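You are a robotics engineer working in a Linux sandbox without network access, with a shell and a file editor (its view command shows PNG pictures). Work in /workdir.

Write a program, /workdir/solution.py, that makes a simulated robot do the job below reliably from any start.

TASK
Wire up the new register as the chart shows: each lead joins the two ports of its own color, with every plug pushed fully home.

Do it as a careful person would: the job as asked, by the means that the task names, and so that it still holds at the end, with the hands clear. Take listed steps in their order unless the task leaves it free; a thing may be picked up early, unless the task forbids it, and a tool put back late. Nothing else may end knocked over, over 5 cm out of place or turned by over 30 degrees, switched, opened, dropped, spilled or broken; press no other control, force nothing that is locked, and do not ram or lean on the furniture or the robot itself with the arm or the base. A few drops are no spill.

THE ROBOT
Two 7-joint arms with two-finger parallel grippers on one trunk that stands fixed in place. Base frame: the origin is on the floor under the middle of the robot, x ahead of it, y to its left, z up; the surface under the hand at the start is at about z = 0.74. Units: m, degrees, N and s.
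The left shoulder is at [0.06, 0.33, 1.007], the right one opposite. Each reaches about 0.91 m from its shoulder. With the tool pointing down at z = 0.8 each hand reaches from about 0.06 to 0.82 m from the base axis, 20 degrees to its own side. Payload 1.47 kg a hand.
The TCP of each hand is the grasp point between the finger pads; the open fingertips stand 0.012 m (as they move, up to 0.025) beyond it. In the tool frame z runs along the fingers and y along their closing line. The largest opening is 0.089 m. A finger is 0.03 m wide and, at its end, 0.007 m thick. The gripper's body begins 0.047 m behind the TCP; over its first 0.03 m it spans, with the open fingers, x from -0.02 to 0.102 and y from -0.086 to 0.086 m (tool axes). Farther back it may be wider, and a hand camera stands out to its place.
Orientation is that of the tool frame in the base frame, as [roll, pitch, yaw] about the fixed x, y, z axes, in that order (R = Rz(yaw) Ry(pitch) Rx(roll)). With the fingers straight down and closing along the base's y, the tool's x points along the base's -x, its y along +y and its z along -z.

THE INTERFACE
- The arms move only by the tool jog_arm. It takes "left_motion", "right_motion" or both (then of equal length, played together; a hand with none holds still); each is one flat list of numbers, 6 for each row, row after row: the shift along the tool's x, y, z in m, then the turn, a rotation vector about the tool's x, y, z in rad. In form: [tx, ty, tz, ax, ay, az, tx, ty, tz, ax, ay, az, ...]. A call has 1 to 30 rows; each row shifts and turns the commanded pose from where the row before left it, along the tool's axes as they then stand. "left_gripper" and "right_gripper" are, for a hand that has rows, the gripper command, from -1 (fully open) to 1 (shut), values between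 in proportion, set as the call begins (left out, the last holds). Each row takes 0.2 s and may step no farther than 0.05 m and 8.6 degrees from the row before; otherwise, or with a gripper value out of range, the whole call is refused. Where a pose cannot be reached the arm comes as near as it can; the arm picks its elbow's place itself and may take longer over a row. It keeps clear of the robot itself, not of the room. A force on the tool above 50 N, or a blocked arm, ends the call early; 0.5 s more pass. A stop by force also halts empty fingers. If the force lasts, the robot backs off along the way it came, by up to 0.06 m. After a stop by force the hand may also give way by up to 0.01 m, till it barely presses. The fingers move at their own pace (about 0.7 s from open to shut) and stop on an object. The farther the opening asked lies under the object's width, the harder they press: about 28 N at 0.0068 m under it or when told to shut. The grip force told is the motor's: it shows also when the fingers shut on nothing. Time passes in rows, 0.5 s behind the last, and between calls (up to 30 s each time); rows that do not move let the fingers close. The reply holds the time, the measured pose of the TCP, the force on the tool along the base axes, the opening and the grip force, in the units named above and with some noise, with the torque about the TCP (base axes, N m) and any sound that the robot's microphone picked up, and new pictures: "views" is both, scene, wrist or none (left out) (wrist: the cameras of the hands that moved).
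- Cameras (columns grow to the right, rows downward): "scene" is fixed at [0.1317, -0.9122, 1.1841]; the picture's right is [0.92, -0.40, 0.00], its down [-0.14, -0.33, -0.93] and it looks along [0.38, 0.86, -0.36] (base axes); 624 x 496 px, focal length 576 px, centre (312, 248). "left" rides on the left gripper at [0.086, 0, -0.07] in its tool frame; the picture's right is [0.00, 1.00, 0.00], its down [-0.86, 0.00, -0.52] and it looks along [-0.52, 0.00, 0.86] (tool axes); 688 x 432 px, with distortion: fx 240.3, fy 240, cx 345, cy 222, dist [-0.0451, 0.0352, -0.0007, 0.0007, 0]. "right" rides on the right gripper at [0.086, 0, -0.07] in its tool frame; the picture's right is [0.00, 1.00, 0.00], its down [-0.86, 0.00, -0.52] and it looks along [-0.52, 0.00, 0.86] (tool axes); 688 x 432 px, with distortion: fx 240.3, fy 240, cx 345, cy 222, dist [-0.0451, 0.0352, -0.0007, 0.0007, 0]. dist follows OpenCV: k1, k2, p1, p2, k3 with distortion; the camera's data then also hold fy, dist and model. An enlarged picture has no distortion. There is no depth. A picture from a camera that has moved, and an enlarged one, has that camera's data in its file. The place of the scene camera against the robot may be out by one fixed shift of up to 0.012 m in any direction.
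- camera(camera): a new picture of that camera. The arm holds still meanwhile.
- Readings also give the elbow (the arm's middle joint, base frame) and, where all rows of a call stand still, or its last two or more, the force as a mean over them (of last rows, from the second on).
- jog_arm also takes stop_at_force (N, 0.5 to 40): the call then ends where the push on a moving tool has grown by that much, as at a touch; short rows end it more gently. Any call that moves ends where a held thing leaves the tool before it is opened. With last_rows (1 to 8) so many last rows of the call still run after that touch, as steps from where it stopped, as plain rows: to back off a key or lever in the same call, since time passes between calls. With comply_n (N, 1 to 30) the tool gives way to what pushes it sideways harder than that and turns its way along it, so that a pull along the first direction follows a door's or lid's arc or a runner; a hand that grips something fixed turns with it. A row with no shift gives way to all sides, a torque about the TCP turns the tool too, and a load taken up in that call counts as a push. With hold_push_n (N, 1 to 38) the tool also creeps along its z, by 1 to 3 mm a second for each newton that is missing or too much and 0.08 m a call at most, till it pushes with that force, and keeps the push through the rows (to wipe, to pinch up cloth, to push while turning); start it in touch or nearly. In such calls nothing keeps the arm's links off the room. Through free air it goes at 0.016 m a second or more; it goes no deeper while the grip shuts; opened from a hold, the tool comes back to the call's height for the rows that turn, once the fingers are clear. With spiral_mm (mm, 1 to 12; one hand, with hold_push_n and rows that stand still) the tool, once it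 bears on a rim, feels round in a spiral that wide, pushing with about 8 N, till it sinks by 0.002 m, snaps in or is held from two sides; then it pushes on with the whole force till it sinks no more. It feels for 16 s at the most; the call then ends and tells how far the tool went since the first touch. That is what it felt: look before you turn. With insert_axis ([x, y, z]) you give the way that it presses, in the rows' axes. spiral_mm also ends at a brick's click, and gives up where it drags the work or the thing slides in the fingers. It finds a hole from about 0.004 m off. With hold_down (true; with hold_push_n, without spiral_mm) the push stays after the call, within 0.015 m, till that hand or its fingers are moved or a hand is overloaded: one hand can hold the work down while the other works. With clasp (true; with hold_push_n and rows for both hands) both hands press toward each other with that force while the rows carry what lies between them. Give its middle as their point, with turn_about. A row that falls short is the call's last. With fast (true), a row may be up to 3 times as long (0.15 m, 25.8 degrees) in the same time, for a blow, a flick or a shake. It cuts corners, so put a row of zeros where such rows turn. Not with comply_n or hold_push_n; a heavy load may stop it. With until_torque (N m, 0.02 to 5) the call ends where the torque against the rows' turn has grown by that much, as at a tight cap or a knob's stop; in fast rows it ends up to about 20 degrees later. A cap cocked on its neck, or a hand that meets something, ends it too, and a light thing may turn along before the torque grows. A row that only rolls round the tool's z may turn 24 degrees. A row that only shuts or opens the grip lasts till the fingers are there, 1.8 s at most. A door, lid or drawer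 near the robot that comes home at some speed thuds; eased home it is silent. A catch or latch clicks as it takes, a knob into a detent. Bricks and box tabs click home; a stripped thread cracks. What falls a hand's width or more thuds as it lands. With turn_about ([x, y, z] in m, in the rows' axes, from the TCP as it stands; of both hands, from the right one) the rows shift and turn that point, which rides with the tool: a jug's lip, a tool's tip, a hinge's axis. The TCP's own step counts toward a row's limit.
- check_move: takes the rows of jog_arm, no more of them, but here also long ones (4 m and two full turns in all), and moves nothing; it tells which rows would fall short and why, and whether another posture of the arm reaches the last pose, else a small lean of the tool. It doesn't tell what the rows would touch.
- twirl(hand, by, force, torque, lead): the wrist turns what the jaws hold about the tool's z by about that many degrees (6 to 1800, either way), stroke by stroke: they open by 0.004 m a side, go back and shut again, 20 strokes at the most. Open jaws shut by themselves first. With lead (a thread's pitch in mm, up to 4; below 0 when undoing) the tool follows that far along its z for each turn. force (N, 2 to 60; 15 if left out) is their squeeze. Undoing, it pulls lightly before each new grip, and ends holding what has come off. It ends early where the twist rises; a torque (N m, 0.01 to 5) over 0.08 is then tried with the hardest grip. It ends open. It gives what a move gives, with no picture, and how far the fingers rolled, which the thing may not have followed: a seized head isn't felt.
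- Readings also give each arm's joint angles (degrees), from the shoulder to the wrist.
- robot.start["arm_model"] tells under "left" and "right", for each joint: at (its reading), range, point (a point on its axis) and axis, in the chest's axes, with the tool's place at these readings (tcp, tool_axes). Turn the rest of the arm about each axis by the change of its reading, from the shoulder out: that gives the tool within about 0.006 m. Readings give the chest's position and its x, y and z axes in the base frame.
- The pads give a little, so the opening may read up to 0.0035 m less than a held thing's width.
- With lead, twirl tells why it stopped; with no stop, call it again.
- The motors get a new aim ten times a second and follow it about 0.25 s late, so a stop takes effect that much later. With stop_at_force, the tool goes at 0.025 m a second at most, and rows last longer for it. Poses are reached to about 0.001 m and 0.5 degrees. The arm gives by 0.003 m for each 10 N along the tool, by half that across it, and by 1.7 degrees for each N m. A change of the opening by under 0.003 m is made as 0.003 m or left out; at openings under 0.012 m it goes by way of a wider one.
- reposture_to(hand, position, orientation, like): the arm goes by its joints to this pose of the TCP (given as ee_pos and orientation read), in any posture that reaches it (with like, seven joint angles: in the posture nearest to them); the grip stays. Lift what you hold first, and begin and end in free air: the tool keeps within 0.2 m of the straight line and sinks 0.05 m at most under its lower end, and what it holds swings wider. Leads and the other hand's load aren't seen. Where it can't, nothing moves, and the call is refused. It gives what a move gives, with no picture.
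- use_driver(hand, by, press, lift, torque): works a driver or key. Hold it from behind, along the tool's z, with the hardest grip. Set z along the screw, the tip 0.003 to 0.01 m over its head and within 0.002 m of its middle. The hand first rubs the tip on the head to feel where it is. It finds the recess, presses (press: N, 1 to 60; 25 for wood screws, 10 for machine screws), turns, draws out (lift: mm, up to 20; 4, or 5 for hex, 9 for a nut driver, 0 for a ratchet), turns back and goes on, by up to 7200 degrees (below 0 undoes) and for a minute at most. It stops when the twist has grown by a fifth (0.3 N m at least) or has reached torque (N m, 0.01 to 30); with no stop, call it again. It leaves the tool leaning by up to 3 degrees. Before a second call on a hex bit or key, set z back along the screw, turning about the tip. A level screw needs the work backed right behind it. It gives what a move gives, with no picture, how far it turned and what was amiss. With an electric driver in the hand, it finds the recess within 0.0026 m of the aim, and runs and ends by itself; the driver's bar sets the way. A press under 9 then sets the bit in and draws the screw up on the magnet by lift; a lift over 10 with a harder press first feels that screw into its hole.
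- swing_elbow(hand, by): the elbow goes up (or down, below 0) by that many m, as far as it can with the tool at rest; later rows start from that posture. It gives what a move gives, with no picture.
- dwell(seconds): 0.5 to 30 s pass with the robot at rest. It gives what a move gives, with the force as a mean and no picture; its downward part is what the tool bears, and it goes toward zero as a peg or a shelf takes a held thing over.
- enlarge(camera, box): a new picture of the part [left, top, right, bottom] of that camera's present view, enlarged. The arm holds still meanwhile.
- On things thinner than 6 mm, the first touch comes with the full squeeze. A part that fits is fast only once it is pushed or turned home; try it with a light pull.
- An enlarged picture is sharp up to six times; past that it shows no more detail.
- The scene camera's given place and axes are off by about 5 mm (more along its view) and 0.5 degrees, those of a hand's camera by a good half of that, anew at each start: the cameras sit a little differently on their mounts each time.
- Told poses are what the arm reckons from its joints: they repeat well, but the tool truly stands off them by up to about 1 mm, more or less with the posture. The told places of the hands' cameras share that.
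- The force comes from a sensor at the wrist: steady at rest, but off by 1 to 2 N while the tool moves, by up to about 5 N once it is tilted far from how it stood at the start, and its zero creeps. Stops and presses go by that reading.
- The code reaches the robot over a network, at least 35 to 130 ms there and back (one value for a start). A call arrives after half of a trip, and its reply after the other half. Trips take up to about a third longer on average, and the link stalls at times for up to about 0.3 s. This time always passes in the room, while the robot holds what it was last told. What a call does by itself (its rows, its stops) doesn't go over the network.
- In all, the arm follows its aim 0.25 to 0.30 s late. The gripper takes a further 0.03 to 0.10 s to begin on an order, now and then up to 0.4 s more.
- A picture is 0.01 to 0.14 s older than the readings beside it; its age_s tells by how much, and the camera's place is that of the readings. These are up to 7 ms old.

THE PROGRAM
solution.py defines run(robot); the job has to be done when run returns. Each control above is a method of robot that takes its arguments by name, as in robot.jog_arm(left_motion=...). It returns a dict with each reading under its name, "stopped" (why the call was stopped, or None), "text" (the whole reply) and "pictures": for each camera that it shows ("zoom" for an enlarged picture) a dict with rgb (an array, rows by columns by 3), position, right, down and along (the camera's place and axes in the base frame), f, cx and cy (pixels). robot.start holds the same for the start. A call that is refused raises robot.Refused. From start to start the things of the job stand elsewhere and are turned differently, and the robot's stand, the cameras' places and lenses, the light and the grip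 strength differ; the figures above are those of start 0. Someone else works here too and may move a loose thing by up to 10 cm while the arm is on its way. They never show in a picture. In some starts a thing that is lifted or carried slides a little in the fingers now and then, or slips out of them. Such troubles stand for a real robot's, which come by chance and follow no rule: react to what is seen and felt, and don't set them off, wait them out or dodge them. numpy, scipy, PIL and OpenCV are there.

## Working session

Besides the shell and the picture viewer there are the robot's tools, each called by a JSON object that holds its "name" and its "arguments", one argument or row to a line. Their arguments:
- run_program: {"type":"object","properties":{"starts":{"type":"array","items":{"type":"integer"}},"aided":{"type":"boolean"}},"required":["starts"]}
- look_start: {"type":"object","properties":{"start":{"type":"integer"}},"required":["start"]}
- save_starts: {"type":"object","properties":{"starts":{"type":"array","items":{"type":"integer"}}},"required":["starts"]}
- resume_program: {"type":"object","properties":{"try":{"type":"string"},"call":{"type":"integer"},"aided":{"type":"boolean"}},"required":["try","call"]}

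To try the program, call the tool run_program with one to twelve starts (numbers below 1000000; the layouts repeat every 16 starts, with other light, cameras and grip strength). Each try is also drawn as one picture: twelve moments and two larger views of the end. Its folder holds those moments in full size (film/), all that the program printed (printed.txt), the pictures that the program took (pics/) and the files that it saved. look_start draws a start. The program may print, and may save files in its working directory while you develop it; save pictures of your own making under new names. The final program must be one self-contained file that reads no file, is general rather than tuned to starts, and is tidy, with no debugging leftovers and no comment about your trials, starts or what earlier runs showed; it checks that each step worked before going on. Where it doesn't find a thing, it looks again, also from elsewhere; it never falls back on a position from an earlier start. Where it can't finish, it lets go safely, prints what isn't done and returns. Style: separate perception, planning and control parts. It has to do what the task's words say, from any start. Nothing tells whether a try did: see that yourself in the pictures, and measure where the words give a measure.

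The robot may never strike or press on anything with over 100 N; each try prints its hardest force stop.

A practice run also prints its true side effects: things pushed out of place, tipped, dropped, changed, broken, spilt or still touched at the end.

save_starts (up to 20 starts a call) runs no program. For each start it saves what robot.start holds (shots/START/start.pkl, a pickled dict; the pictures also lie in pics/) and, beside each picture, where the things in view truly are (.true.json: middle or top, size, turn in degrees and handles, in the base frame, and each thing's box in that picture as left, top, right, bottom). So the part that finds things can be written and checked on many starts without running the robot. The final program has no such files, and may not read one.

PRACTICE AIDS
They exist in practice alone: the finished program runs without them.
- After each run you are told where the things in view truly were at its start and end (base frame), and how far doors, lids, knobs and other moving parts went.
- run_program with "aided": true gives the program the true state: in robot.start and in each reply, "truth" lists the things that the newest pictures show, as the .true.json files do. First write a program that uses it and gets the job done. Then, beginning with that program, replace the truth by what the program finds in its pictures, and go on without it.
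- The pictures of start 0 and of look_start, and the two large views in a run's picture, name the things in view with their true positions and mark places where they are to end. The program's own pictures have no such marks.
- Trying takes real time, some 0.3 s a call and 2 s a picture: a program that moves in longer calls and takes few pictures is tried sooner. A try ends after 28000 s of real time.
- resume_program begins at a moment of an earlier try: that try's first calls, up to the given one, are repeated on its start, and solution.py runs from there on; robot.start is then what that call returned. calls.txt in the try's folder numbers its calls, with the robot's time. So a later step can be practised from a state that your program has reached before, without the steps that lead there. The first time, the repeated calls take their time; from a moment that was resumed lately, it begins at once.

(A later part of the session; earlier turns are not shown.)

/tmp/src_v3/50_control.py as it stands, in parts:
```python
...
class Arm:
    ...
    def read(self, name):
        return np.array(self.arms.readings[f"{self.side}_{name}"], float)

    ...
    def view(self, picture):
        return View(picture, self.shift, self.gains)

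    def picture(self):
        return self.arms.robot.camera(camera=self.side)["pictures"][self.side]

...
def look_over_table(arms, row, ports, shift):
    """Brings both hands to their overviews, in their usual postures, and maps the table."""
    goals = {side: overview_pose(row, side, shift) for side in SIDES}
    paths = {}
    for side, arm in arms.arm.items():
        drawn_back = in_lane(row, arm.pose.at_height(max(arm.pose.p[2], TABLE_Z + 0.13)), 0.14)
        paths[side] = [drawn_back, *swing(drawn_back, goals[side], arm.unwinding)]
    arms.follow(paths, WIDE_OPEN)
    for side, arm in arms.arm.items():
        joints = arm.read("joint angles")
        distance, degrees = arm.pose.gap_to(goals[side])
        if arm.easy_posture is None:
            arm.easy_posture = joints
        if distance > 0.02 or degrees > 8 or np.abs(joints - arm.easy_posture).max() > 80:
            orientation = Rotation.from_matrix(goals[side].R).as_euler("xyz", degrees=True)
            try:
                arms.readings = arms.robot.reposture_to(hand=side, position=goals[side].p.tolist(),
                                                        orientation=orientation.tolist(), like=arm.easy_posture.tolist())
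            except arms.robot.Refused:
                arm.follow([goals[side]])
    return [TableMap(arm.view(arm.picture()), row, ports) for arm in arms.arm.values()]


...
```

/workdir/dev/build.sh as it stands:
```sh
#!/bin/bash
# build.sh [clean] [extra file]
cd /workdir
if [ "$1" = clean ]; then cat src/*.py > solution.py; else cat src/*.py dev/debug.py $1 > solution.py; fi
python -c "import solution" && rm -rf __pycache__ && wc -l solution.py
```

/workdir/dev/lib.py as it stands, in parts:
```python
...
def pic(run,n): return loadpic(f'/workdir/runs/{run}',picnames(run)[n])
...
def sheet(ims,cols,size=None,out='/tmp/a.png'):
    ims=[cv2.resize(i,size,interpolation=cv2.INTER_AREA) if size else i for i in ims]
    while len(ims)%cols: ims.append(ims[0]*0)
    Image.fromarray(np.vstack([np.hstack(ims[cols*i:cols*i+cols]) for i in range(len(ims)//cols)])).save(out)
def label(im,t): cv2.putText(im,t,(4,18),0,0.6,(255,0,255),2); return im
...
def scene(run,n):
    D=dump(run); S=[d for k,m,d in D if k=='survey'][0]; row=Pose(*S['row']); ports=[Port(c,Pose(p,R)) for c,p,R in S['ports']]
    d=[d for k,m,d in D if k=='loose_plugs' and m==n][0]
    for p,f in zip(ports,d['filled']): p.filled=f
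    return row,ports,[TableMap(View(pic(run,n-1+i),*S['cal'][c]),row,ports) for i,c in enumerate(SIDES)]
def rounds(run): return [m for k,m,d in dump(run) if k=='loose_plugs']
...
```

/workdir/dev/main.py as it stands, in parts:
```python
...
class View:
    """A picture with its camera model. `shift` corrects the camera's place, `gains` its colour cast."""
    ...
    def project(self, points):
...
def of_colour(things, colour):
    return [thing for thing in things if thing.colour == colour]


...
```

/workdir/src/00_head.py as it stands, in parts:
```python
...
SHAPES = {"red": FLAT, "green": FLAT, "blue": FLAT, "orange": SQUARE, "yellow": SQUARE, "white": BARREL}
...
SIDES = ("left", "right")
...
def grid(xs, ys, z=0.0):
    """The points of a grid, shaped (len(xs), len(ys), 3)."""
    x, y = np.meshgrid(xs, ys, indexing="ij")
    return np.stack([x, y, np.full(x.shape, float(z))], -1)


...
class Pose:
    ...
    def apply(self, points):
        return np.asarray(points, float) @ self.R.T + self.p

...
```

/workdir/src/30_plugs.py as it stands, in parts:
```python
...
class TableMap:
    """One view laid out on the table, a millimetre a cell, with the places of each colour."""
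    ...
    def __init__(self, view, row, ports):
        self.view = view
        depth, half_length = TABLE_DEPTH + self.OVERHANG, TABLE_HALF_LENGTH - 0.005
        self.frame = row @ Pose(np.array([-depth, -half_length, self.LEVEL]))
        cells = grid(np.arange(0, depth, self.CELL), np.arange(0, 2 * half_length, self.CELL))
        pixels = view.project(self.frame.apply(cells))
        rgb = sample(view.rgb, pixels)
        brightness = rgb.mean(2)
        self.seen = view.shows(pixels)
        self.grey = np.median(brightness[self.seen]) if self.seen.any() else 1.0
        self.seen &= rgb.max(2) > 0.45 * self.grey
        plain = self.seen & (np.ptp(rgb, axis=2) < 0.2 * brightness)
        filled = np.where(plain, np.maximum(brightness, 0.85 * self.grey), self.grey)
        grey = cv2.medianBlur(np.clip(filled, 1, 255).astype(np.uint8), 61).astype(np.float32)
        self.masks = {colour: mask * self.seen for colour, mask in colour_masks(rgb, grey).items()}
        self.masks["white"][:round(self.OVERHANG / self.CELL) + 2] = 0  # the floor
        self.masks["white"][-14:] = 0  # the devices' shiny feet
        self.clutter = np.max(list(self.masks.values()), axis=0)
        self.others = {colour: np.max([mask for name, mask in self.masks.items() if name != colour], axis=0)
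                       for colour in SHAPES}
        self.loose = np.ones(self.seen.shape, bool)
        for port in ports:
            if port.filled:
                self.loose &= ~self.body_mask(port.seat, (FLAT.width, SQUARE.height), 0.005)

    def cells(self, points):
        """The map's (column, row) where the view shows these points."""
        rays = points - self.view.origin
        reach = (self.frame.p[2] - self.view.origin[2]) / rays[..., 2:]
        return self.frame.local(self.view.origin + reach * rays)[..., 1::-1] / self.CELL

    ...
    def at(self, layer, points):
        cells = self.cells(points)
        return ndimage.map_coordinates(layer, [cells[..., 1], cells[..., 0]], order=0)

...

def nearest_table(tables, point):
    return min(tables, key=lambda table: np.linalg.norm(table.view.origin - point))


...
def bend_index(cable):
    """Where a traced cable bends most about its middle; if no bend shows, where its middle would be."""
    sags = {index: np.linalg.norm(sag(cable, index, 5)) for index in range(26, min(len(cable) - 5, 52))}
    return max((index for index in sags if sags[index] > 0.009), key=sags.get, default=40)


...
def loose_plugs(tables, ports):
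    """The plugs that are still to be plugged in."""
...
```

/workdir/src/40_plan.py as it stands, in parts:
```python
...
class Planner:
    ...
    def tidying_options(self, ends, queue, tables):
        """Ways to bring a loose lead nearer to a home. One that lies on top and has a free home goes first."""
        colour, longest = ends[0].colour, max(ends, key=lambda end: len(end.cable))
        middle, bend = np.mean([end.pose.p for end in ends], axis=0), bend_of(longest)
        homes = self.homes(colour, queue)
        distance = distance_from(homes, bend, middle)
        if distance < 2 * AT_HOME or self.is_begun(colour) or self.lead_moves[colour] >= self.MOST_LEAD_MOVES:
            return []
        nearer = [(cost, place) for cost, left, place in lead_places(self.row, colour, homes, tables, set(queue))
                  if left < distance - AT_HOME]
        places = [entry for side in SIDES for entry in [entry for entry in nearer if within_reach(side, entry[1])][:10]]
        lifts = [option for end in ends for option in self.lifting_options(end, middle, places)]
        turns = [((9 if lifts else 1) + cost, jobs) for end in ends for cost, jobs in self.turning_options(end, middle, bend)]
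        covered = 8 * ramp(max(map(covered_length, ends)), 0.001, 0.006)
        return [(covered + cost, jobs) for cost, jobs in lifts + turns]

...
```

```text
    yellow  bend [(35, 79), (43, 79)] cov [np.float64(0.0), np.float64(0.0)] best 0.00 right yellow[427, -264]h92SIDE CABLE[ 436. -523.] t0 c0.00 -> LeadLift [ 582. -817.]h90 turns -73 -6 cost 0.75
    white   bend [(34, 79), (46, 79)] cov [np.float64(21.8), np.float64(19.5)] best 8.19 left white[505, -115]h-106 CABLE[612. 137.] t0 rev c0.00 -> LeadLift [461. 423.]h-90 turns -155 30 cost 0.89
014_start4 1.1s ['blue', 'orange', 'green', 'red', 'white', 'yellow'] left white[427, 19]h-71 CABLE[305. 193.] t0 rev c1.70 -> LeadLift [485. 522.]h-90 turns -43 -48 cost 0.04
    red     bend [(40, 23), (40, 31)] cov [np.float64(9.0), np.float64(0.0)] best 9.66 left red[342, 33]h-66 CABLE[280. 151.] t0 rev c0.66 -> LeadMove [336. 172.]h-106 turns -66 -40 cost 0.07
    green   bend [(35, 79), (45, 79)] cov [np.float64(12.8), np.float64(12.0)] best 8.19 right green[369, -174]h96 CABLE[ 394. -443.] t0 c0.00 -> LeadLift [ 359. -718.]h90 turns -54 -8 cost 0.05
    blue    bend [(35, 79), (45, 79)] cov [np.float64(3.8), np.float64(4.5)] best 9.58 right blue[513, -234]h71 CABLE[ 453. -424.] t0 rev c0.15 -> LeadLift [ 484. -118.]h-90 turns 64 -164 cost 0.06
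    orange  bend [(35, 79), (46, 79)] cov [np.float64(0.0), np.float64(0.0)] best 3.93 left orange[524, -13]h-77 CABLE[477. 193.] t0 rev c0.00 -> LeadLift [485. -58.]h90 turns -57 165 cost 0.52
    yellow  bend [(27, 33), (40, 35)] cov [np.float64(0.0), np.float64(0.0)] best 2.01 right yellow[355, -324]h60SIDE CABLE[ 280. -468.] t0 rev c0.00 -> LeadLift [ 484. -718.]h90 turns 65 26 cost 0.06
    white   bend [(40, 36), (40, 28)] cov [np.float64(0.0), np.float64(0.0)] best 1.70 left white[427, 19]h-71 CABLE[305. 193.] t0 rev c1.70 -> LeadLift [485. 522.]h-90 turns -43 -48 cost 0.04
013_start5 1.1s ['blue', 'orange', 'green', 'red', 'white', 'yellow'] left red[380, 22]h-80 CABLE[327. 236.] t0 rev c0.04 -> LeadLift [482. 521.]h-90 turns -28 -17 cost 0.03
    red     bend [(37, 79), (43, 79)] cov [np.float64(0.0), np.float64(0.0)] best 0.00 left red[380, 22]h-80 CABLE[327. 236.] t0 rev c0.04 -> LeadLift [482. 521.]h-90 turns -28 -17 cost 0.03
    green   bend [(35, 79), (44, 79)] cov [np.float64(0.0), np.float64(0.0)] best 0.19 right green[434, -222]h97 CABLE[ 455. -432.] t0 rev c0.00 -> LeadLift [ 462. -720.]h90 turns 78 -2 cost 0.08
    blue    bend [(34, 79), (45, 79)] cov [np.float64(0.0), np.float64(0.0)] best 3.23 right blue[499, -177]h90 CABLE[ 504. -435.] t0 c0.18 -> LeadMove [ 445. -423.]h97 turns -68 -15 cost 0.07
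    orange  bend [(44, 79), (36, 79)] cov [np.float64(0.0), np.float64(0.0)] best 1.42 left orange[503, 8]h-114 CABLE[530. 208.] t0 c0.42 -> LeadMove [452. 190.]h-74 turns 81 25 cost 0.08
    yellow  bend [(35, 79), (43, 79)] cov [np.float64(0.0), np.float64(0.0)] best 0.19 right yellow[332, -197]h98SIDE CABLE[ 371. -453.] t0 c0.00 -> LeadLift [ 362. -720.]h90 turns -67 -12 cost 0.07
    white   bend [(36, 79), (40, 39)] cov [np.float64(0.0), np.float64(0.0)] best 0.00 left white[489, -89]h-97 CABLE[468. 124.] t0 rev c0.00 -> LeadLift [482. 521.]h-90 turns -54 -3 cost 0.59
014_start6 1.2s ['blue', 'orange', 'green', 'red', 'white', 'yellow'] right green[529, -241]h65 CABLE[ 434. -429.] t0 rev c0.00 -> LeadLift [ 485. -669.]h90 turns 43 31 cost 0.04
    red     bend [(35, 79), (44, 79)] cov [np.float64(0.0), np.float64(0.0)] best 0.00 left red[471, 134]h-67 CABLE[390. 329.] t0 rev c0.00 -> LeadLift [578. 572.]h-90 turns -49 -23 cost 0.24
    green   bend [(35, 79), (45, 79)] cov [np.float64(0.0), np.float64(0.0)] best 0.00 right green[529, -241]h65 CABLE[ 434. -429.] t0 rev c0.00 -> LeadLift [ 485. -669.]h90 turns 43 31 cost 0.04
    blue    bend [(35, 79), (45, 79)] cov [np.float64(0.0), np.float64(0.0)] best 3.83 right blue[593, -110]h102 CABLE[ 612. -355.] t0 c0.35 -> LeadLift [582. -68.]h-90 turns -66 176 cost 0.62
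    orange  bend [(35, 79), (40, 23)] cov [np.float64(0.0), np.float64(0.0)] best 1.78 left orange[611, 28]h-100 CABLE[627. 106.] t0 c0.78 -> LeadMove [601. 113.]h-91 turns 74 15 cost 0.14
    yellow  bend [(35, 79), (40, 35)] cov [np.float64(0.0), np.float64(0.0)] best 0.00 right yellow[462, -157]h72SIDE CABLE[ 394. -355.] t0 rev c0.00 -> LeadLift [ 510. -669.]h90 turns 42 22 cost 0.04
    white   bend [(36, 79), (43, 79)] cov [np.float64(0.0), np.float64(0.0)] best 0.00 left white[546, 171]h-67 CABLE[456. 366.] t0 rev c0.00 -> LeadLift [478. 571.]h-90 turns -24 -27 cost 0.10
014_start7 1.2s ['blue', 'orange', 'green', 'red', 'white', 'yellow'] right yellow[376, -340]h95SIDE CABLE[ 392. -548.] t0 rev c0.00 -> LeadLift [ 385. -768.]h90 turns 67 -2 cost 0.07
    red     bend [(32, 79), (43, 79)] cov [np.float64(0.0), np.float64(0.0)] best 0.25 left red[352, 24]h-64 CABLE[283. 185.] t0 rev c0.25 -> LeadLift [488. 472.]h-90 turns -75 -21 cost 0.08
    green   bend [(35, 79), (45, 79)] cov [np.float64(0.0), np.float64(0.0)] best 0.00 right green[447, -272]h112 CABLE[ 525. -468.] t0 c0.00 -> LeadLift [ 485. -768.]h90 turns -86 -18 cost 0.09
    blue    bend [(40, 30), (40, 22)] cov [np.float64(0.0), np.float64(0.0)] best 1.54 right blue[464, -125]h124 CABLE[ 531. -265.] t0 c0.54 -> LeadMove [ 485. -269.]h86 turns -74 -20 cost 0.07
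    orange  bend [(34, 79), (46, 79)] cov [np.float64(0.0), np.float64(0.0)] best 3.99 left orange[513, -65]h-93 CABLE[529. 194.] t0 c0.25 -> LeadLift [462. -88.]h90 turns 72 -178 cost 0.67
    yellow  bend [(35, 79), (43, 79)] cov [np.float64(0.0), np.float64(0.0)] best 0.00 right yellow[376, -340]h95SIDE CABLE[ 392. -548.] t0 rev c0.00 -> LeadLift [ 385. -768.]h90 turns 67 -2 cost 0.07
    white   bend [(36, 70), (40, 13)] cov [np.float64(24.8), np.float64(0.0)] best 8.00 left white[401, -93]h-81 CABLE[351. 116.] t0 rev c0.00 -> LeadLift [488. 472.]h-90 turns -39 -17 cost 0.31
014_start8 1.2s ['blue', 'orange', 'green', 'red', 'white', 'yellow'] right yellow[375, -232]h75SIDE CABLE[ 318. -433.] t0 rev c0.00 -> LeadLift [ 386. -718.]h90 turns 46 19 cost 0.05
    red     bend [(37, 79), (43, 79)] cov [np.float64(0.0), np.float64(0.0)] best 0.00 left red[376, 14]h-87 CABLE[350. 232.] t0 rev c0.02 -> LeadLift [485. 522.]h-90 turns -36 -10 cost 0.04
    green   bend [(34, 79), (40, 38)] cov [np.float64(0.0), np.float64(0.0)] best 0.15 right green[488, -82]h87 CABLE[ 441. -307.] t0 rev c0.15 -> LeadLift [ 386. -718.]h90 turns 80 12 cost 0.08
    blue    bend [(34, 79), (44, 79)] cov [np.float64(9.0), np.float64(10.5)] best 11.23 right blue[484, -204]h90 CABLE[ 485. -456.] t0 c0.18 -> LeadMove [ 446. -449.]h98 turns -72 -10 cost 0.07
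    orange  bend [(35, 79), (46, 79)] cov [np.float64(0.0), np.float64(0.0)] best 3.22 right orange[502, 4]h-96 CABLE[528. 256.] t0 c0.35 -> LeadLift [ 385. -358.]h-90 turns 78 4 cost 1.08
    yellow  bend [(35, 79), (40, 31)] cov [np.float64(0.0), np.float64(0.0)] best 0.00 right yellow[375, -232]h75SIDE CABLE[ 318. -433.] t0 rev c0.00 -> LeadLift [ 386. -718.]h90 turns 46 19 cost 0.05
    white   bend [(35, 79), (40, 26)] cov [np.float64(0.0), np.float64(0.0)] best 1.00 left white[442, -23]h-106 CABLE[504. 182.] t0 rev c1.02 -> LeadLift [485. 522.]h-90 turns -63 13 cost 0.14
014_start9 1.2s ['blue', 'orange', 'green', 'red', 'white', 'yellow'] right green[413, -135]h93 CABLE[ 420. -405.] t0 c0.00 -> LeadLift [ 487. -719.]h90 turns -57 -4 cost 0.06
    red     bend [(37, 79), (45, 79)] cov [np.float64(0.0), np.float64(0.0)] best 0.00 left red[340, -33]h-92 CABLE[344. 237.] t0 c0.00 -> LeadLift [384. 521.]h-90 turns 57 4 cost 0.06
    green   bend [(35, 79), (45, 79)] cov [np.float64(0.0), np.float64(0.0)] best 0.00 right green[413, -135]h93 CABLE[ 420. -405.] t0 c0.00 -> LeadLift [ 487. -719.]h90 turns -57 -4 cost 0.06
    blue    bend [(34, 79), (40, 31)] cov [np.float64(0.0), np.float64(0.0)] best 9.18 right blue[500, -160]h68 CABLE[ 503. -349.] t0 c0.18 -> LeadMove [ 484. -349.]h86 turns -89 -5 cost 0.09
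    orange  bend [(46, 79), (35, 79)] cov [np.float64(10.5), np.float64(11.2)] best 12.87 right orange[531, -6]h-70 CABLE[443. 252.] t0 rev c0.35 -> LeadLift [ 487. -699.]h90 turns -124 167 cost 0.77
    yellow  bend [(35, 79), (40, 30)] cov [np.float64(0.0), np.float64(0.0)] best 0.02 right yellow[369, -221]h78 CABLE[ 317. -424.] t0 rev c0.02 -> LeadLift [ 487. -719.]h90 turns 50 16 cost 0.05
    white   bend [(45, 79), (36, 79)] cov [np.float64(0.0), np.float64(0.0)] best 5.20 left white[472, 77]h-91 CABLE[465. 292.] t0 rev c0.00 -> LeadLift [384. 521.]h-90 turns -47 -6 cost 0.05
014_start10 1.2s ['blue', 'orange', 'green', 'red', 'white', 'yellow'] right yellow[432, -345]h72SIDE CABLE[ 344. -530.] t0 rev c0.00 -> LeadLift [ 437. -820.]h90 turns 21 36 cost 0.04
    red     bend [(37, 79), (43, 79)] cov [np.float64(14.2), np.float64(12.0)] best 8.29 left red[367, -180]h-91 CABLE[358.  74.] t0 rev c0.29 -> LeadLift [433. 420.]h-90 turns -87 -1 cost 0.52
    green   bend [(35, 79), (45, 79)] cov [np.float64(0.0), np.float64(0.0)] best 0.00 right green[464, -251]h94 CABLE[ 456. -520.] t0 c0.00 -> LeadLift [ 437. -820.]h90 turns -57 2 cost 0.08
    blue    bend [(34, 79), (44, 79)] cov [np.float64(0.0), np.float64(0.0)] best 3.19 right blue[556, -333]h87 CABLE[ 551. -596.] t0 rev c0.00 -> LeadLift [484. 260.]h-90 turns 118 -180 cost 0.86
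    orange  bend [(35, 79), (45, 79)] cov [np.float64(0.0), np.float64(0.0)] best 3.58 right orange[575, -60]h-82 CABLE[548. 208.] t0 c0.00 -> LeadLift [ 535. -279.]h90 turns 60 177 cost 0.90
    yellow  bend [(35, 79), (40, 35)] cov [np.float64(0.0), np.float64(0.0)] best 0.00 right yellow[432, -345]h72SIDE CABLE[ 344. -530.] t0 rev c0.00 -> LeadLift [ 437. -820.]h90 turns 21 36 cost 0.04
    white   bend [(37, 43), (42, 79)] cov [np.float64(8.2), np.float64(22.5)] best 9.74 left white[477, -84]h-63 CABLE[371. 112.] t0 rev c1.74 -> LeadLift [433. 420.]h-90 turns -3 -31 cost 0.51
014_start11 1.2s ['blue', 'orange', 'green', 'red', 'white', 'yellow'] left white[406, 141]h-87 CABLE[386. 355.] t0 rev c0.00 -> LeadLift [332. 571.]h-90 turns -42 -9 cost 0.04
    red     bend [(35, 79), (43, 79)] cov [np.float64(0.0), np.float64(0.0)] best 0.19 left red[325, -41]h-95 CABLE[340. 170.] t0 rev c0.00 -> LeadLift [307. 571.]h-90 turns -74 4 cost 0.07
    green   bend [(40, 36), (40, 25)] cov [np.float64(0.0), np.float64(0.0)] best 1.26 right green[476, -118]h90 CABLE[ 475. -329.] t0 rev c1.07 -> LeadLift [ 408. -669.]h90 turns 73 3 cost 0.07
    blue    bend [(34, 79), (44, 79)] cov [np.float64(0.0), np.float64(0.0)] best 3.23 right blue[458, -200]h90 CABLE[ 466. -458.] t0 c0.05 -> LeadLift [ 383. -269.]h-90 turns -64 177 cost 0.06
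    orange  bend [(35, 79), (45, 79)] cov [np.float64(0.0), np.float64(0.0)] best 3.35 right orange[455, 33]h-88 CABLE[452. 303.] t0 c0.00 -> LeadLift [ 383. -309.]h-90 turns 56 2 cost 1.02
    yellow  bend [(35, 79), (43, 79)] cov [np.float64(0.0), np.float64(0.0)] best 0.00 right yellow[342, -223]h87 CABLE[ 326. -432.] t0 rev c0.00 -> LeadLift [ 333. -669.]h90 turns 60 7 cost 0.06
    white   bend [(44, 79), (36, 79)] cov [np.float64(0.0), np.float64(0.0)] best 0.00 left white[406, 141]h-87 CABLE[386. 355.] t0 rev c0.00 -> LeadLift [332. 571.]h-90 turns -42 -9 cost 0.04
014_start12 1.1s ['blue', 'orange', 'green', 'red', 'white', 'yellow'] left white[376, 7]h-89 CABLE[363. 221.] t0 rev c0.00 -> LeadLift [437. 522.]h-90 turns -46 -7 cost 0.05
    red     bend [(37, 79), (44, 79)] cov [np.float64(0.0), np.float64(0.0)] best 0.00 left red[314, 45]h-92 CABLE[305. 265.] t0 rev c0.02 -> LeadLift [437. 522.]h-90 turns -41 -6 cost 0.04
    green   bend [(35, 79), (45, 79)] cov [np.float64(15.8), np.float64(15.0)] best 8.86 right green[404, -224]h88 CABLE[ 406. -440.] t0 rev c0.86 -> LeadLift [ 436. -718.]h90 turns 60 2 cost 0.06
    blue    bend [(34, 79), (45, 79)] cov [np.float64(14.2), np.float64(14.2)] best 13.17 right blue[470, -229]h82 CABLE[ 390. -425.] t0 rev c1.00 -> LeadLift [412. 342.]h-90 turns 20 -145 cost 1.02
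    orange  bend [(35, 79), (45, 79)] cov [np.float64(0.0), np.float64(0.0)] best 3.68 right orange[447, -27]h-105 CABLE[482. 212.] t0 c0.45 -> LeadLift [ 311. -358.]h-90 turns 82 7 cost 0.66
    yellow  bend [(40, 35), (35, 79)] cov [np.float64(0.0), np.float64(0.0)] best 0.21 right yellow[313, -206]h70SIDE CABLE[ 238. -402.] t0 rev c0.02 -> LeadLift [ 311. -718.]h90 turns 42 23 cost 0.04
    white   bend [(36, 79), (43, 79)] cov [np.float64(0.0), np.float64(0.0)] best 0.00 left white[376, 7]h-89 CABLE[363. 221.] t0 rev c0.00 -> LeadLift [437. 522.]h-90 turns -46 -7 cost 0.05
012_start13 1.2s ['blue', 'orange', 'green', 'red', 'white', 'yellow'] left white[350, 45]h-100 CABLE[399. 309.] t0 c0.00 -> LeadLift [432. 621.]h-90 turns 40 16 cost 0.04
    red     bend [(35, 79), (44, 79)] cov [np.float64(0.0), np.float64(0.0)] best 0.00 left red[348, 191]h-91 CABLE[348. 402.] t0 rev c0.00 -> LeadLift [432. 621.]h-90 turns -71 0 cost 0.07
    green   bend [(35, 79), (45, 79)] cov [np.float64(17.2), np.float64(15.8)] best 8.00 right green[408, -59]h111 CABLE[ 479. -257.] t0 c0.00 -> LeadLift [ 437. -619.]h90 turns -89 -15 cost 0.09
    blue    bend [(44, 79), (35, 79)] cov [np.float64(5.2), np.float64(4.5)] best 13.00 right blue[490, -158]h60 CABLE[ 383. -339.] t0 rev c0.00 -> LeadLift [ 360. -159.]h-90 turns 33 -149 cost 0.03
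    orange  bend [(34, 79), (45, 79)] cov [np.float64(0.0), np.float64(0.0)] best 8.28 left orange[428, 19]h-68 CABLE[472. 266.] t0 c0.18 -> LeadMove [434. 269.]h-103 turns 67 10 cost 0.07
    yellow  bend [(35, 79), (40, 27)] cov [np.float64(0.0), np.float64(0.0)] best 0.00 right yellow[311, -136]h76SIDE CABLE[ 255. -337.] t0 rev c0.00 -> LeadLift [ 437. -619.]h90 turns 48 18 cost 0.05
    white   bend [(35, 79), (45, 79)] cov [np.float64(0.0), np.float64(0.0)] best 0.00 left white[350, 45]h-100 CABLE[399. 309.] t0 c0.00 -> LeadLift [432. 621.]h-90 turns 40 16 cost 0.04
014_start14 1.2s ['blue', 'orange', 'green', 'red', 'white', 'yellow'] left white[442, 67]h-75 CABLE[377. 267.] t0 rev c0.00 -> LeadLift [486. 524.]h-90 turns -45 -19 cost 0.04
    red     bend [(34, 79), (45, 79)] cov [np.float64(0.0), np.float64(0.0)] best 0.00 left red[362, 81]h-69 CABLE[291. 274.] t0 rev c0.00 -> LeadLift [486. 524.]h-90 turns -60 -20 cost 0.06
    green   bend [(40, 35), (40, 44)] cov [np.float64(15.8), np.float64(14.2)] best 11.66 right green[426, -197]h68 CABLE[ 335. -387.] t0 rev c0.58 -> LeadLift [ 483. -716.]h90 turns 52 29 cost 0.05
    blue    bend [(34, 79), (44, 79)] cov [np.float64(0.0), np.float64(0.0)] best 3.83 right blue[529, -248]h66 CABLE[ 448. -437.] t0 rev c0.00 -> LeadLift [ 485. -116.]h-90 turns 51 -158 cost 0.05
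    orange  bend [(35, 79), (40, 25)] cov [np.float64(0.0), np.float64(0.0)] best 7.31 left orange[521, -26]h-93 CABLE[533. 194.] t0 c0.64 -> LeadLift [485. -16.]h90 turns -228 179 cost 0.69
    yellow  bend [(36, 79), (43, 79)] cov [np.float64(0.0), np.float64(0.0)] best 0.19 right yellow[333, -215]h81SIDE CABLE[ 327. -470.] t0 c0.00 -> LeadLift [ 358. -716.]h90 turns -68 -12 cost 0.07
    white   bend [(35, 79), (44, 79)] cov [np.float64(0.0), np.float64(0.0)] best 0.00 left white[442, 67]h-75 CABLE[377. 267.] t0 rev c0.00 -> LeadLift [486. 524.]h-90 turns -45 -19 cost 0.04
014_start15 1.2s ['blue', 'orange', 'green', 'red', 'white', 'yellow'] right yellow[325, -238]h101SIDE CABLE[ 373. -492.] t0 c0.00 -> LeadLift [ 385. -768.]h90 turns -64 -15 cost 0.06
    red     bend [(37, 79), (44, 79)] cov [np.float64(0.0), np.float64(0.0)] best 0.00 left red[368, -62]h-91 CABLE[359. 159.] t0 rev c0.00 -> LeadLift [490. 471.]h-90 turns -49 -5 cost 0.07
    green   bend [(34, 79), (45, 79)] cov [np.float64(0.0), np.float64(0.0)] best 4.38 right green[425, -229]h79 CABLE[ 449. -430.] t0 rev c0.00 -> LeadLift [ 460. -769.]h90 turns 80 -10 cost 0.08
    blue    bend [(34, 79), (44, 79)] cov [np.float64(0.0), np.float64(0.0)] best 4.37 right blue[504, -252]h89 CABLE[ 504. -516.] t0 c0.00 -> LeadLift [ 487. -269.]h-90 turns -60 179 cost 0.08
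    orange  bend [(35, 79), (40, 28)] cov [np.float64(0.0), np.float64(0.0)] best 9.48 left orange[525, -150]h-88 CABLE[516.  20.] t0 rev c0.48 -> LeadMove [480.   8.]h-71 turns -86 15 cost 0.09
    yellow  bend [(36, 79), (43, 79)] cov [np.float64(0.0), np.float64(0.0)] best 0.00 right yellow[325, -238]h101SIDE CABLE[ 373. -492.] t0 c0.00 -> LeadLift [ 385. -768.]h90 turns -64 -15 cost 0.06
    white   bend [(37, 79), (45, 79)] cov [np.float64(0.0), np.float64(0.0)] best 0.00 left white[466, 33]h-77 CABLE[410. 245.] t0 rev c0.00 -> LeadLift [490. 471.]h-90 turns -27 -20 cost 0.07
```

```bash
cd /workdir && python - <<'EOF'
def sub(path, old, new, count=1):
    s = open(path).read()
    assert s.count(old) >= 1, (path, old)
    open(path, 'w').write(s.replace(old, new, count))
P='src/30_plugs.py'
sub(P, '''        self.clutter = np.max(list(self.masks.values()), axis=0)
        self.others = {colour: np.max([mask for name, mask in self.masks.items() if name != colour], axis=0)
                       for colour in SHAPES}
''', '''        self.range = np.linalg.norm(self.frame.apply(cells) - view.origin, axis=2) + ~self.seen
''')
sub(P, '''    def cells(self, points):''', '''    @functools.cached_property
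    def clutter(self):
        return np.max(list(self.masks.values()), axis=0)

    @functools.cached_property
    def others(self):
        """For each colour, the places of all the others."""
        return {colour: np.max([self.masks[name] for name in SHAPES if name != colour], axis=0) for colour in SHAPES}

    def cells(self, points):''')
sub(P, '''def nearest_table(tables, point):''', '''def map_table(views, row, ports):
    """The maps of two views, each filled in where the other one sees much better."""
    tables = [TableMap(view, row, ports) for view in views]
    for table, other in zip(tables, tables[::-1]):
        for colour, mask in table.masks.items():
            np.copyto(mask, other.masks[colour], where=other.range < table.range - 0.12)
    return tables


def nearest_table(tables, point):''')
sub('src/50_control.py', "return [TableMap(arm.view(arm.picture()), row, ports) for arm in arms.arm.values()]", "return map_table([arm.view(arm.picture()) for arm in arms.arm.values()], row, ports)")
sub('dev/lib.py', "return row,ports,[TableMap(View(pic(run,n-1+i),*S['cal'][c]),row,ports) for i,c in enumerate(SIDES)]", "return row,ports,map_table([View(pic(run,n-1+i),*S['cal'][c]) for i,c in enumerate(SIDES)],row,ports)")
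EOF
cat > /tmp/t9.py <<'EOF'
import sys; sys.path.insert(0,'/workdir/dev')
from lib import *
ims=[]
def under(plug,other):
    steps = np.arange(0, len(plug.cable) - 1, 0.125)
    points = np.stack([np.interp(steps, np.arange(len(plug.cable)), column) for column in plug.cable.T], 1)
    t=plug.table
    c=t.at(t.masks[other], points) > t.at(t.masks[plug.colour], points) + 0.3
    return c.sum()*6/8, points[c]
for run in open('/tmp/firsts.txt').read().split():
    row,ports,T=scene(run,rounds(run)[0])
    plugs=loose_plugs(T,ports)
    print(run[4:],[f'{p.colour[0]}{bend_index(p.cable)}/{len(p.cable)}' for p in plugs if len(p.cable)<79 or not 33<=bend_index(p.cable)<=46])
    L={c:max(of_colour(plugs,c),key=lambda p:len(p.cable)) for c in SHAPES}
    for a,b in itertools.combinations(SHAPES,2):
        (u,p),(v,q)=under(L[a],b),under(L[b],a)
        if u+v>0:
            c=np.vstack([p,q]).mean(0); t=nearest_table(T,c)
            G=c+grid(*[np.arange(0.07,-0.07,-0.0005)]*2)
            im=np.clip(cv2.remap(t.view.rgb,*t.view.project(G).astype('f4').transpose(2,0,1),cv2.INTER_CUBIC)*1.2,0,255).astype('u1')
            ims.append(label(im,f'{run[9:]} {a[0]}{u:.0f} {b[0]}{v:.0f}'))
sheet(ims,6)
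EOF
python /tmp/t9.py
```

```text
start0 []
start1 ['y40/45']
start2 []
start3 []
start4 ['r40/23', 'r40/31', 'y27/33', 'y40/35', 'w40/36', 'w40/28']
start5 []
start6 []
start7 ['r32/79', 'w36/70', 'w40/13']
start8 []
start9 []
start10 ['w37/43']
start11 ['g40/36']
start12 []
start13 []
start14 ['g40/35', 'g40/44']
start15 ['o47/79']
```

View /tmp/a.png

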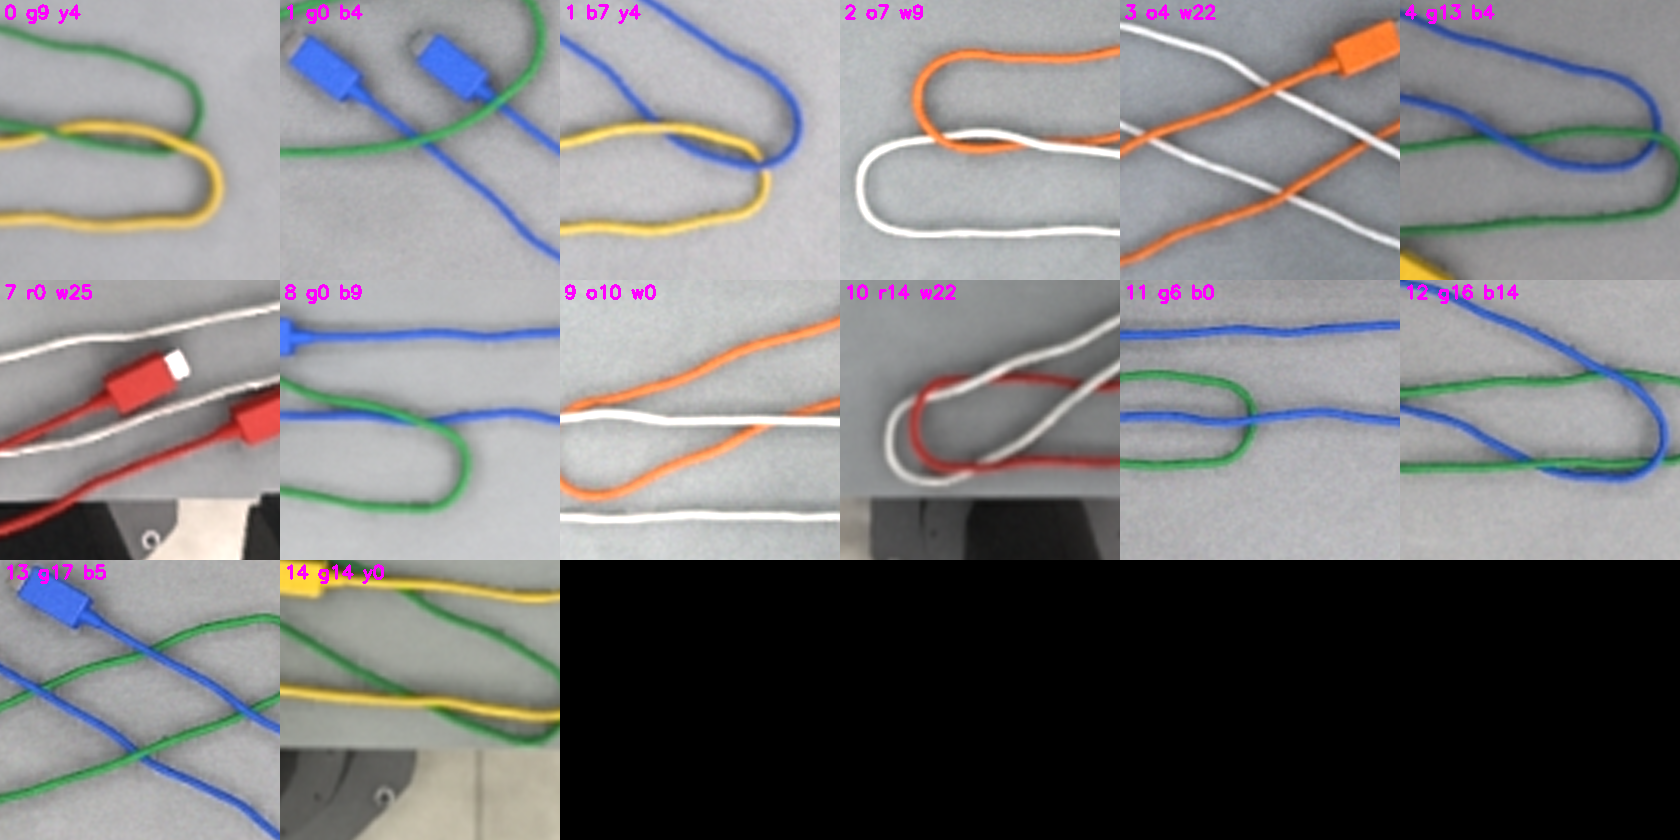

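```bash
cd /workdir && sed -i 's/covered = 8 \* ramp(max(map(covered_length, ends)), 0.001, 0.006)/covered = 700 * max(map(covered_length, ends))/' src/40_plan.py && echo "MOST_ROUNDS = 12" > /tmp/x.py && dev/build.sh /tmp/x.py
```

```text
1861 solution.py
```

{"name": "run_program", "arguments": {
  "starts": [4,7,1,3],
  "aided": true
}}

```text
start 4: the program ran to its end; ended at 356 s after 148 calls; force stops 0; side effects: none; picture: runs/015_start4/film.png
truly, at the start (base frame, m): white lead middle [0.348, 0.159, 0.753]; white plug middle [0.43, 0.02, 0.746], turned -85.0 degrees; white plug middle [0.429, 0.075, 0.746], turned 102.0 degrees; blue lead middle [0.458, -0.337, 0.743]; blue plug middle [0.496, -0.173, 0.745], turned -18.0 degrees; blue plug middle [0.515, -0.236, 0.745], turned -20.0 degrees; red lead middle [0.269, 0.195, 0.724]; red plug middle [0.346, 0.033, 0.745], turned -155.0 degrees; red plug middle [0.334, 0.138, 0.746], turned -162.0 degrees; green lead middle [0.401, -0.342, 0.743]; green plug middle [0.372, -0.176, 0.745], turned 4.0 degrees; green plug middle [0.415, -0.227, 0.745], turned 3.0 degrees; orange lead middle [0.48, 0.094, 0.743]; orange plug middle [0.501, -0.076, 0.747], turned -167.0 degrees; orange plug middle [0.527, -0.014, 0.747], turned -167.0 degrees; yellow lead middle [0.282, -0.411, 0.736]
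truly, at the end (base frame, m): white lead middle [0.349, 0.17, 0.754]; white plug middle [0.428, 0.024, 0.746], turned -122.0 degrees; white plug middle [0.423, 0.083, 0.746], turned -155.0 degrees; blue lead middle [0.478, -0.269, 0.747]; blue plug middle [0.526, -0.435, 0.745], turned -164.0 degrees; blue plug middle [0.482, -0.375, 0.745], turned -164.0 degrees; red lead middle [0.322, 0.214, 0.743]; red plug middle [0.34, 0.043, 0.745], turned -175.0 degrees; red plug middle [0.358, 0.111, 0.746], turned -174.0 degrees; green lead middle [0.507, -0.276, 0.743]; green plug middle [0.373, -0.172, 0.745], turned 46.0 degrees; green plug middle [0.434, -0.189, 0.745], turned 53.0 degrees; orange lead middle [0.412, -0.422, 0.744]; orange plug middle [0.389, -0.255, 0.747], turned 1.0 degrees; orange plug middle [0.408, -0.307, 0.747], turned 2.0 degrees; yellow lead middle [0.361, -0.611, 0.743]
white lead: there is no room for the fingers; looking again.
white lead: there is no room for the fingers; looking again.
white lead: there is no room for the fingers; looking again.
white lead: there is no room for the fingers; looking again.
white lead: there is no room for the fingers; looking again.
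Not done: the red, green, blue, orange, yellow, white lead(s).
clock 356.0 calls 148

start 7: the program ran to its end; ended at 572 s after 234 calls; force stops 0; side effects: orange till lead a on the floor; orange till lead b on the floor; picture: runs/015_start7/film.png
truly, at the start (base frame, m): white lead middle [0.355, 0.015, 0.743]; white plug middle [0.375, -0.151, 0.746], turned -170.0 degrees; white plug middle [0.401, -0.094, 0.746], turned -166.0 degrees; blue lead middle [0.549, -0.261, 0.743]; blue plug middle [0.463, -0.123, 0.745], turned 36.0 degrees; blue plug middle [0.527, -0.144, 0.745], turned 36.0 degrees; red lead middle [0.285, 0.119, 0.736]; red plug middle [0.336, -0.04, 0.745], turned -158.0 degrees; red plug middle [0.352, 0.024, 0.746], turned -155.0 degrees; green lead middle [0.47, -0.387, 0.743]; green plug middle [0.39, -0.239, 0.745], turned 23.0 degrees; green plug middle [0.447, -0.274, 0.745], turned 23.0 degrees; orange lead middle [0.542, 0.1, 0.743]; orange plug middle [0.513, -0.068, 0.747], turned 176.0 degrees; orange plug middle [0.556, -0.017, 0.747], turned 176.0 degrees; yellow lead middle [0.365, -0.457, 0.743]
truly, at the end (base frame, m): white lead middle [0.373, 0.37, 0.743]; white plug middle [0.352, 0.205, 0.746], turned 172.0 degrees; white plug middle [0.368, 0.256, 0.746], turned 173.0 degrees; blue lead middle [0.503, 0.043, 0.768]; blue plug middle [0.583, 0.185, 0.776], turned -89.0 degrees; blue plug middle [0.583, -0.084, 0.776], turned -90.0 degrees; red lead middle [0.436, 0.326, 0.744]; red plug middle [0.391, 0.132, 0.745], turned 163.0 degrees; red plug middle [0.501, 0.263, 0.747], turned -169.0 degrees; green lead middle [0.414, -0.351, 0.749]; green plug middle [0.369, -0.161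, 0.745], turned 7.0 degrees; green plug middle [0.583, -0.355, 0.776], turned -90.0 degrees; yellow lead middle [0.379, -0.665, 0.743]; yellow plug middle [0.385, -0.499, 0.747], turned -14.0 degrees; yellow plug middle [0.429, -0.552, 0.747], turned -7.0 degrees; wiring chart middle [0.897, -0.125, 0.873], turned -94.0 degrees
blue lead: it was held back on the way; looking again.
Not done: the red, green, orange, yellow, white lead(s).
clock 571.7 calls 234

start 1: the program ran to its end; ended at 444 s after 228 calls; force stops 0; side effects: none; picture: runs/015_start1/film.png
truly, at the start (base frame, m): white lead middle [0.457, 0.227, 0.743]; white plug middle [0.429, 0.061, 0.746], turned 177.0 degrees; white plug middle [0.471, 0.112, 0.746], turned 177.0 degrees; blue lead middle [0.455, -0.395, 0.743]; blue plug middle [0.541, -0.253, 0.745], turned -37.0 degrees; blue plug middle [0.542, -0.316, 0.745], turned -38.0 degrees; red lead middle [0.363, 0.145, 0.743]; red plug middle [0.334, -0.021, 0.745], turned 176.0 degrees; red plug middle [0.377, 0.03, 0.745], turned 176.0 degrees; green lead middle [0.538, -0.255, 0.745]; green plug middle [0.478, -0.102, 0.745], turned 21.0 degrees; green plug middle [0.534, -0.138, 0.745], turned 21.0 degrees; orange lead middle [0.52, 0.154, 0.743]; orange plug middle [0.509, -0.016, 0.747], turned -178.0 degrees; orange plug middle [0.546, 0.039, 0.747], turned -178.0 degrees; yellow lead middle [0.373, -0.365, 0.744]
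truly, at the end (base frame, m): white lead middle [0.453, 0.228, 0.743]; white plug middle [0.429, 0.061, 0.746], turned 177.0 degrees; white plug middle [0.471, 0.113, 0.746], turned 179.0 degrees; blue lead middle [0.371, 0.058, 0.751]; blue plug middle [0.384, -0.109, 0.749], turned 149.0 degrees; blue plug middle [0.389, -0.054, 0.749], turned 131.0 degrees; red lead middle [0.37, 0.409, 0.743]; red plug middle [0.384, 0.256, 0.745], turned -158.0 degrees; red plug middle [0.418, 0.287, 0.745], turned -170.0 degrees; green lead middle [0.4, -0.609, 0.743]; green plug middle [0.35, -0.438, 0.745], turned 16.0 degrees; green plug middle [0.425, -0.507, 0.745], turned 13.0 degrees; orange lead middle [0.418, -0.26, 0.743]; orange plug middle [0.386, -0.428, 0.747], turned 171.0 degrees; orange plug middle [0.415, -0.373, 0.747], turned 175.0 degrees; yellow lead middle [0.494, -0.491, 0.744]
orange lead: a finger came down on something; looking again.
orange lead: a finger came down on something; looking again.
blue lead: it was held back on the way; looking again.
Not done: the red, green, blue, orange, yellow, white lead(s).
clock 444.3 calls 228

start 3: the program ran to its end; ended at 646 s after 961 calls; force stops 0; side effects: none; picture: runs/015_start3/film.png
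truly, at the start (base frame, m): white lead middle [0.584, 0.041, 0.743]; white plug middle [0.507, -0.111, 0.746], turned 164.0 degrees; white plug middle [0.553, -0.065, 0.747], turned 150.0 degrees; blue lead middle [0.634, -0.375, 0.743]; blue plug middle [0.579, -0.218, 0.745], turned 20.0 degrees; blue plug middle [0.634, -0.256, 0.745], turned 20.0 degrees; red lead middle [0.41, 0.041, 0.742]; red plug middle [0.437, -0.125, 0.745], turned -165.0 degrees; red plug middle [0.461, -0.063, 0.745], turned -165.0 degrees; green lead middle [0.515, -0.47, 0.743]; green plug middle [0.51, -0.302, 0.745], turned -4.0 degrees; green plug middle [0.545, -0.358, 0.745], turned -4.0 degrees; orange lead middle [0.562, 0.092, 0.745]; orange plug middle [0.62, -0.065, 0.747], turned -150.0 degrees; orange plug middle [0.632, -0.006, 0.747], turned -157.0 degrees; yellow lead middle [0.451, -0.43, 0.743]
truly, at the end (base frame, m): white lead middle [0.594, 0.313, 0.743]; white plug middle [0.55, 0.149, 0.746], turned 164.0 degrees; white plug middle [0.59, 0.203, 0.746], turned 167.0 degrees; blue lead middle [0.562, -0.006, 0.756]; blue plug middle [0.683, 0.135, 0.776], turned -90.0 degrees; blue plug middle [0.683, -0.134, 0.776], turned -90.0 degrees; red lead middle [0.431, 0.319, 0.742]; red plug middle [0.461, 0.215, 0.745], turned -106.0 degrees; red plug middle [0.494, 0.189, 0.745], turned -171.0 degrees; green lead middle [0.519, -0.702, 0.743]; green plug middle [0.482, -0.528, 0.745], turned 5.0 degrees; green plug middle [0.537, -0.598, 0.745], turned 11.0 degrees; orange lead middle [0.573, -0.405, 0.755]; orange plug middle [0.685, -0.266, 0.776], turned -89.0 degrees; orange plug middle [0.685, -0.515, 0.776], turned -90.0 degrees; yellow lead middle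 [0.588, -0.669, 0.744]
Not done: the red, green, yellow, white lead(s).
clock 646.2 calls 961
```

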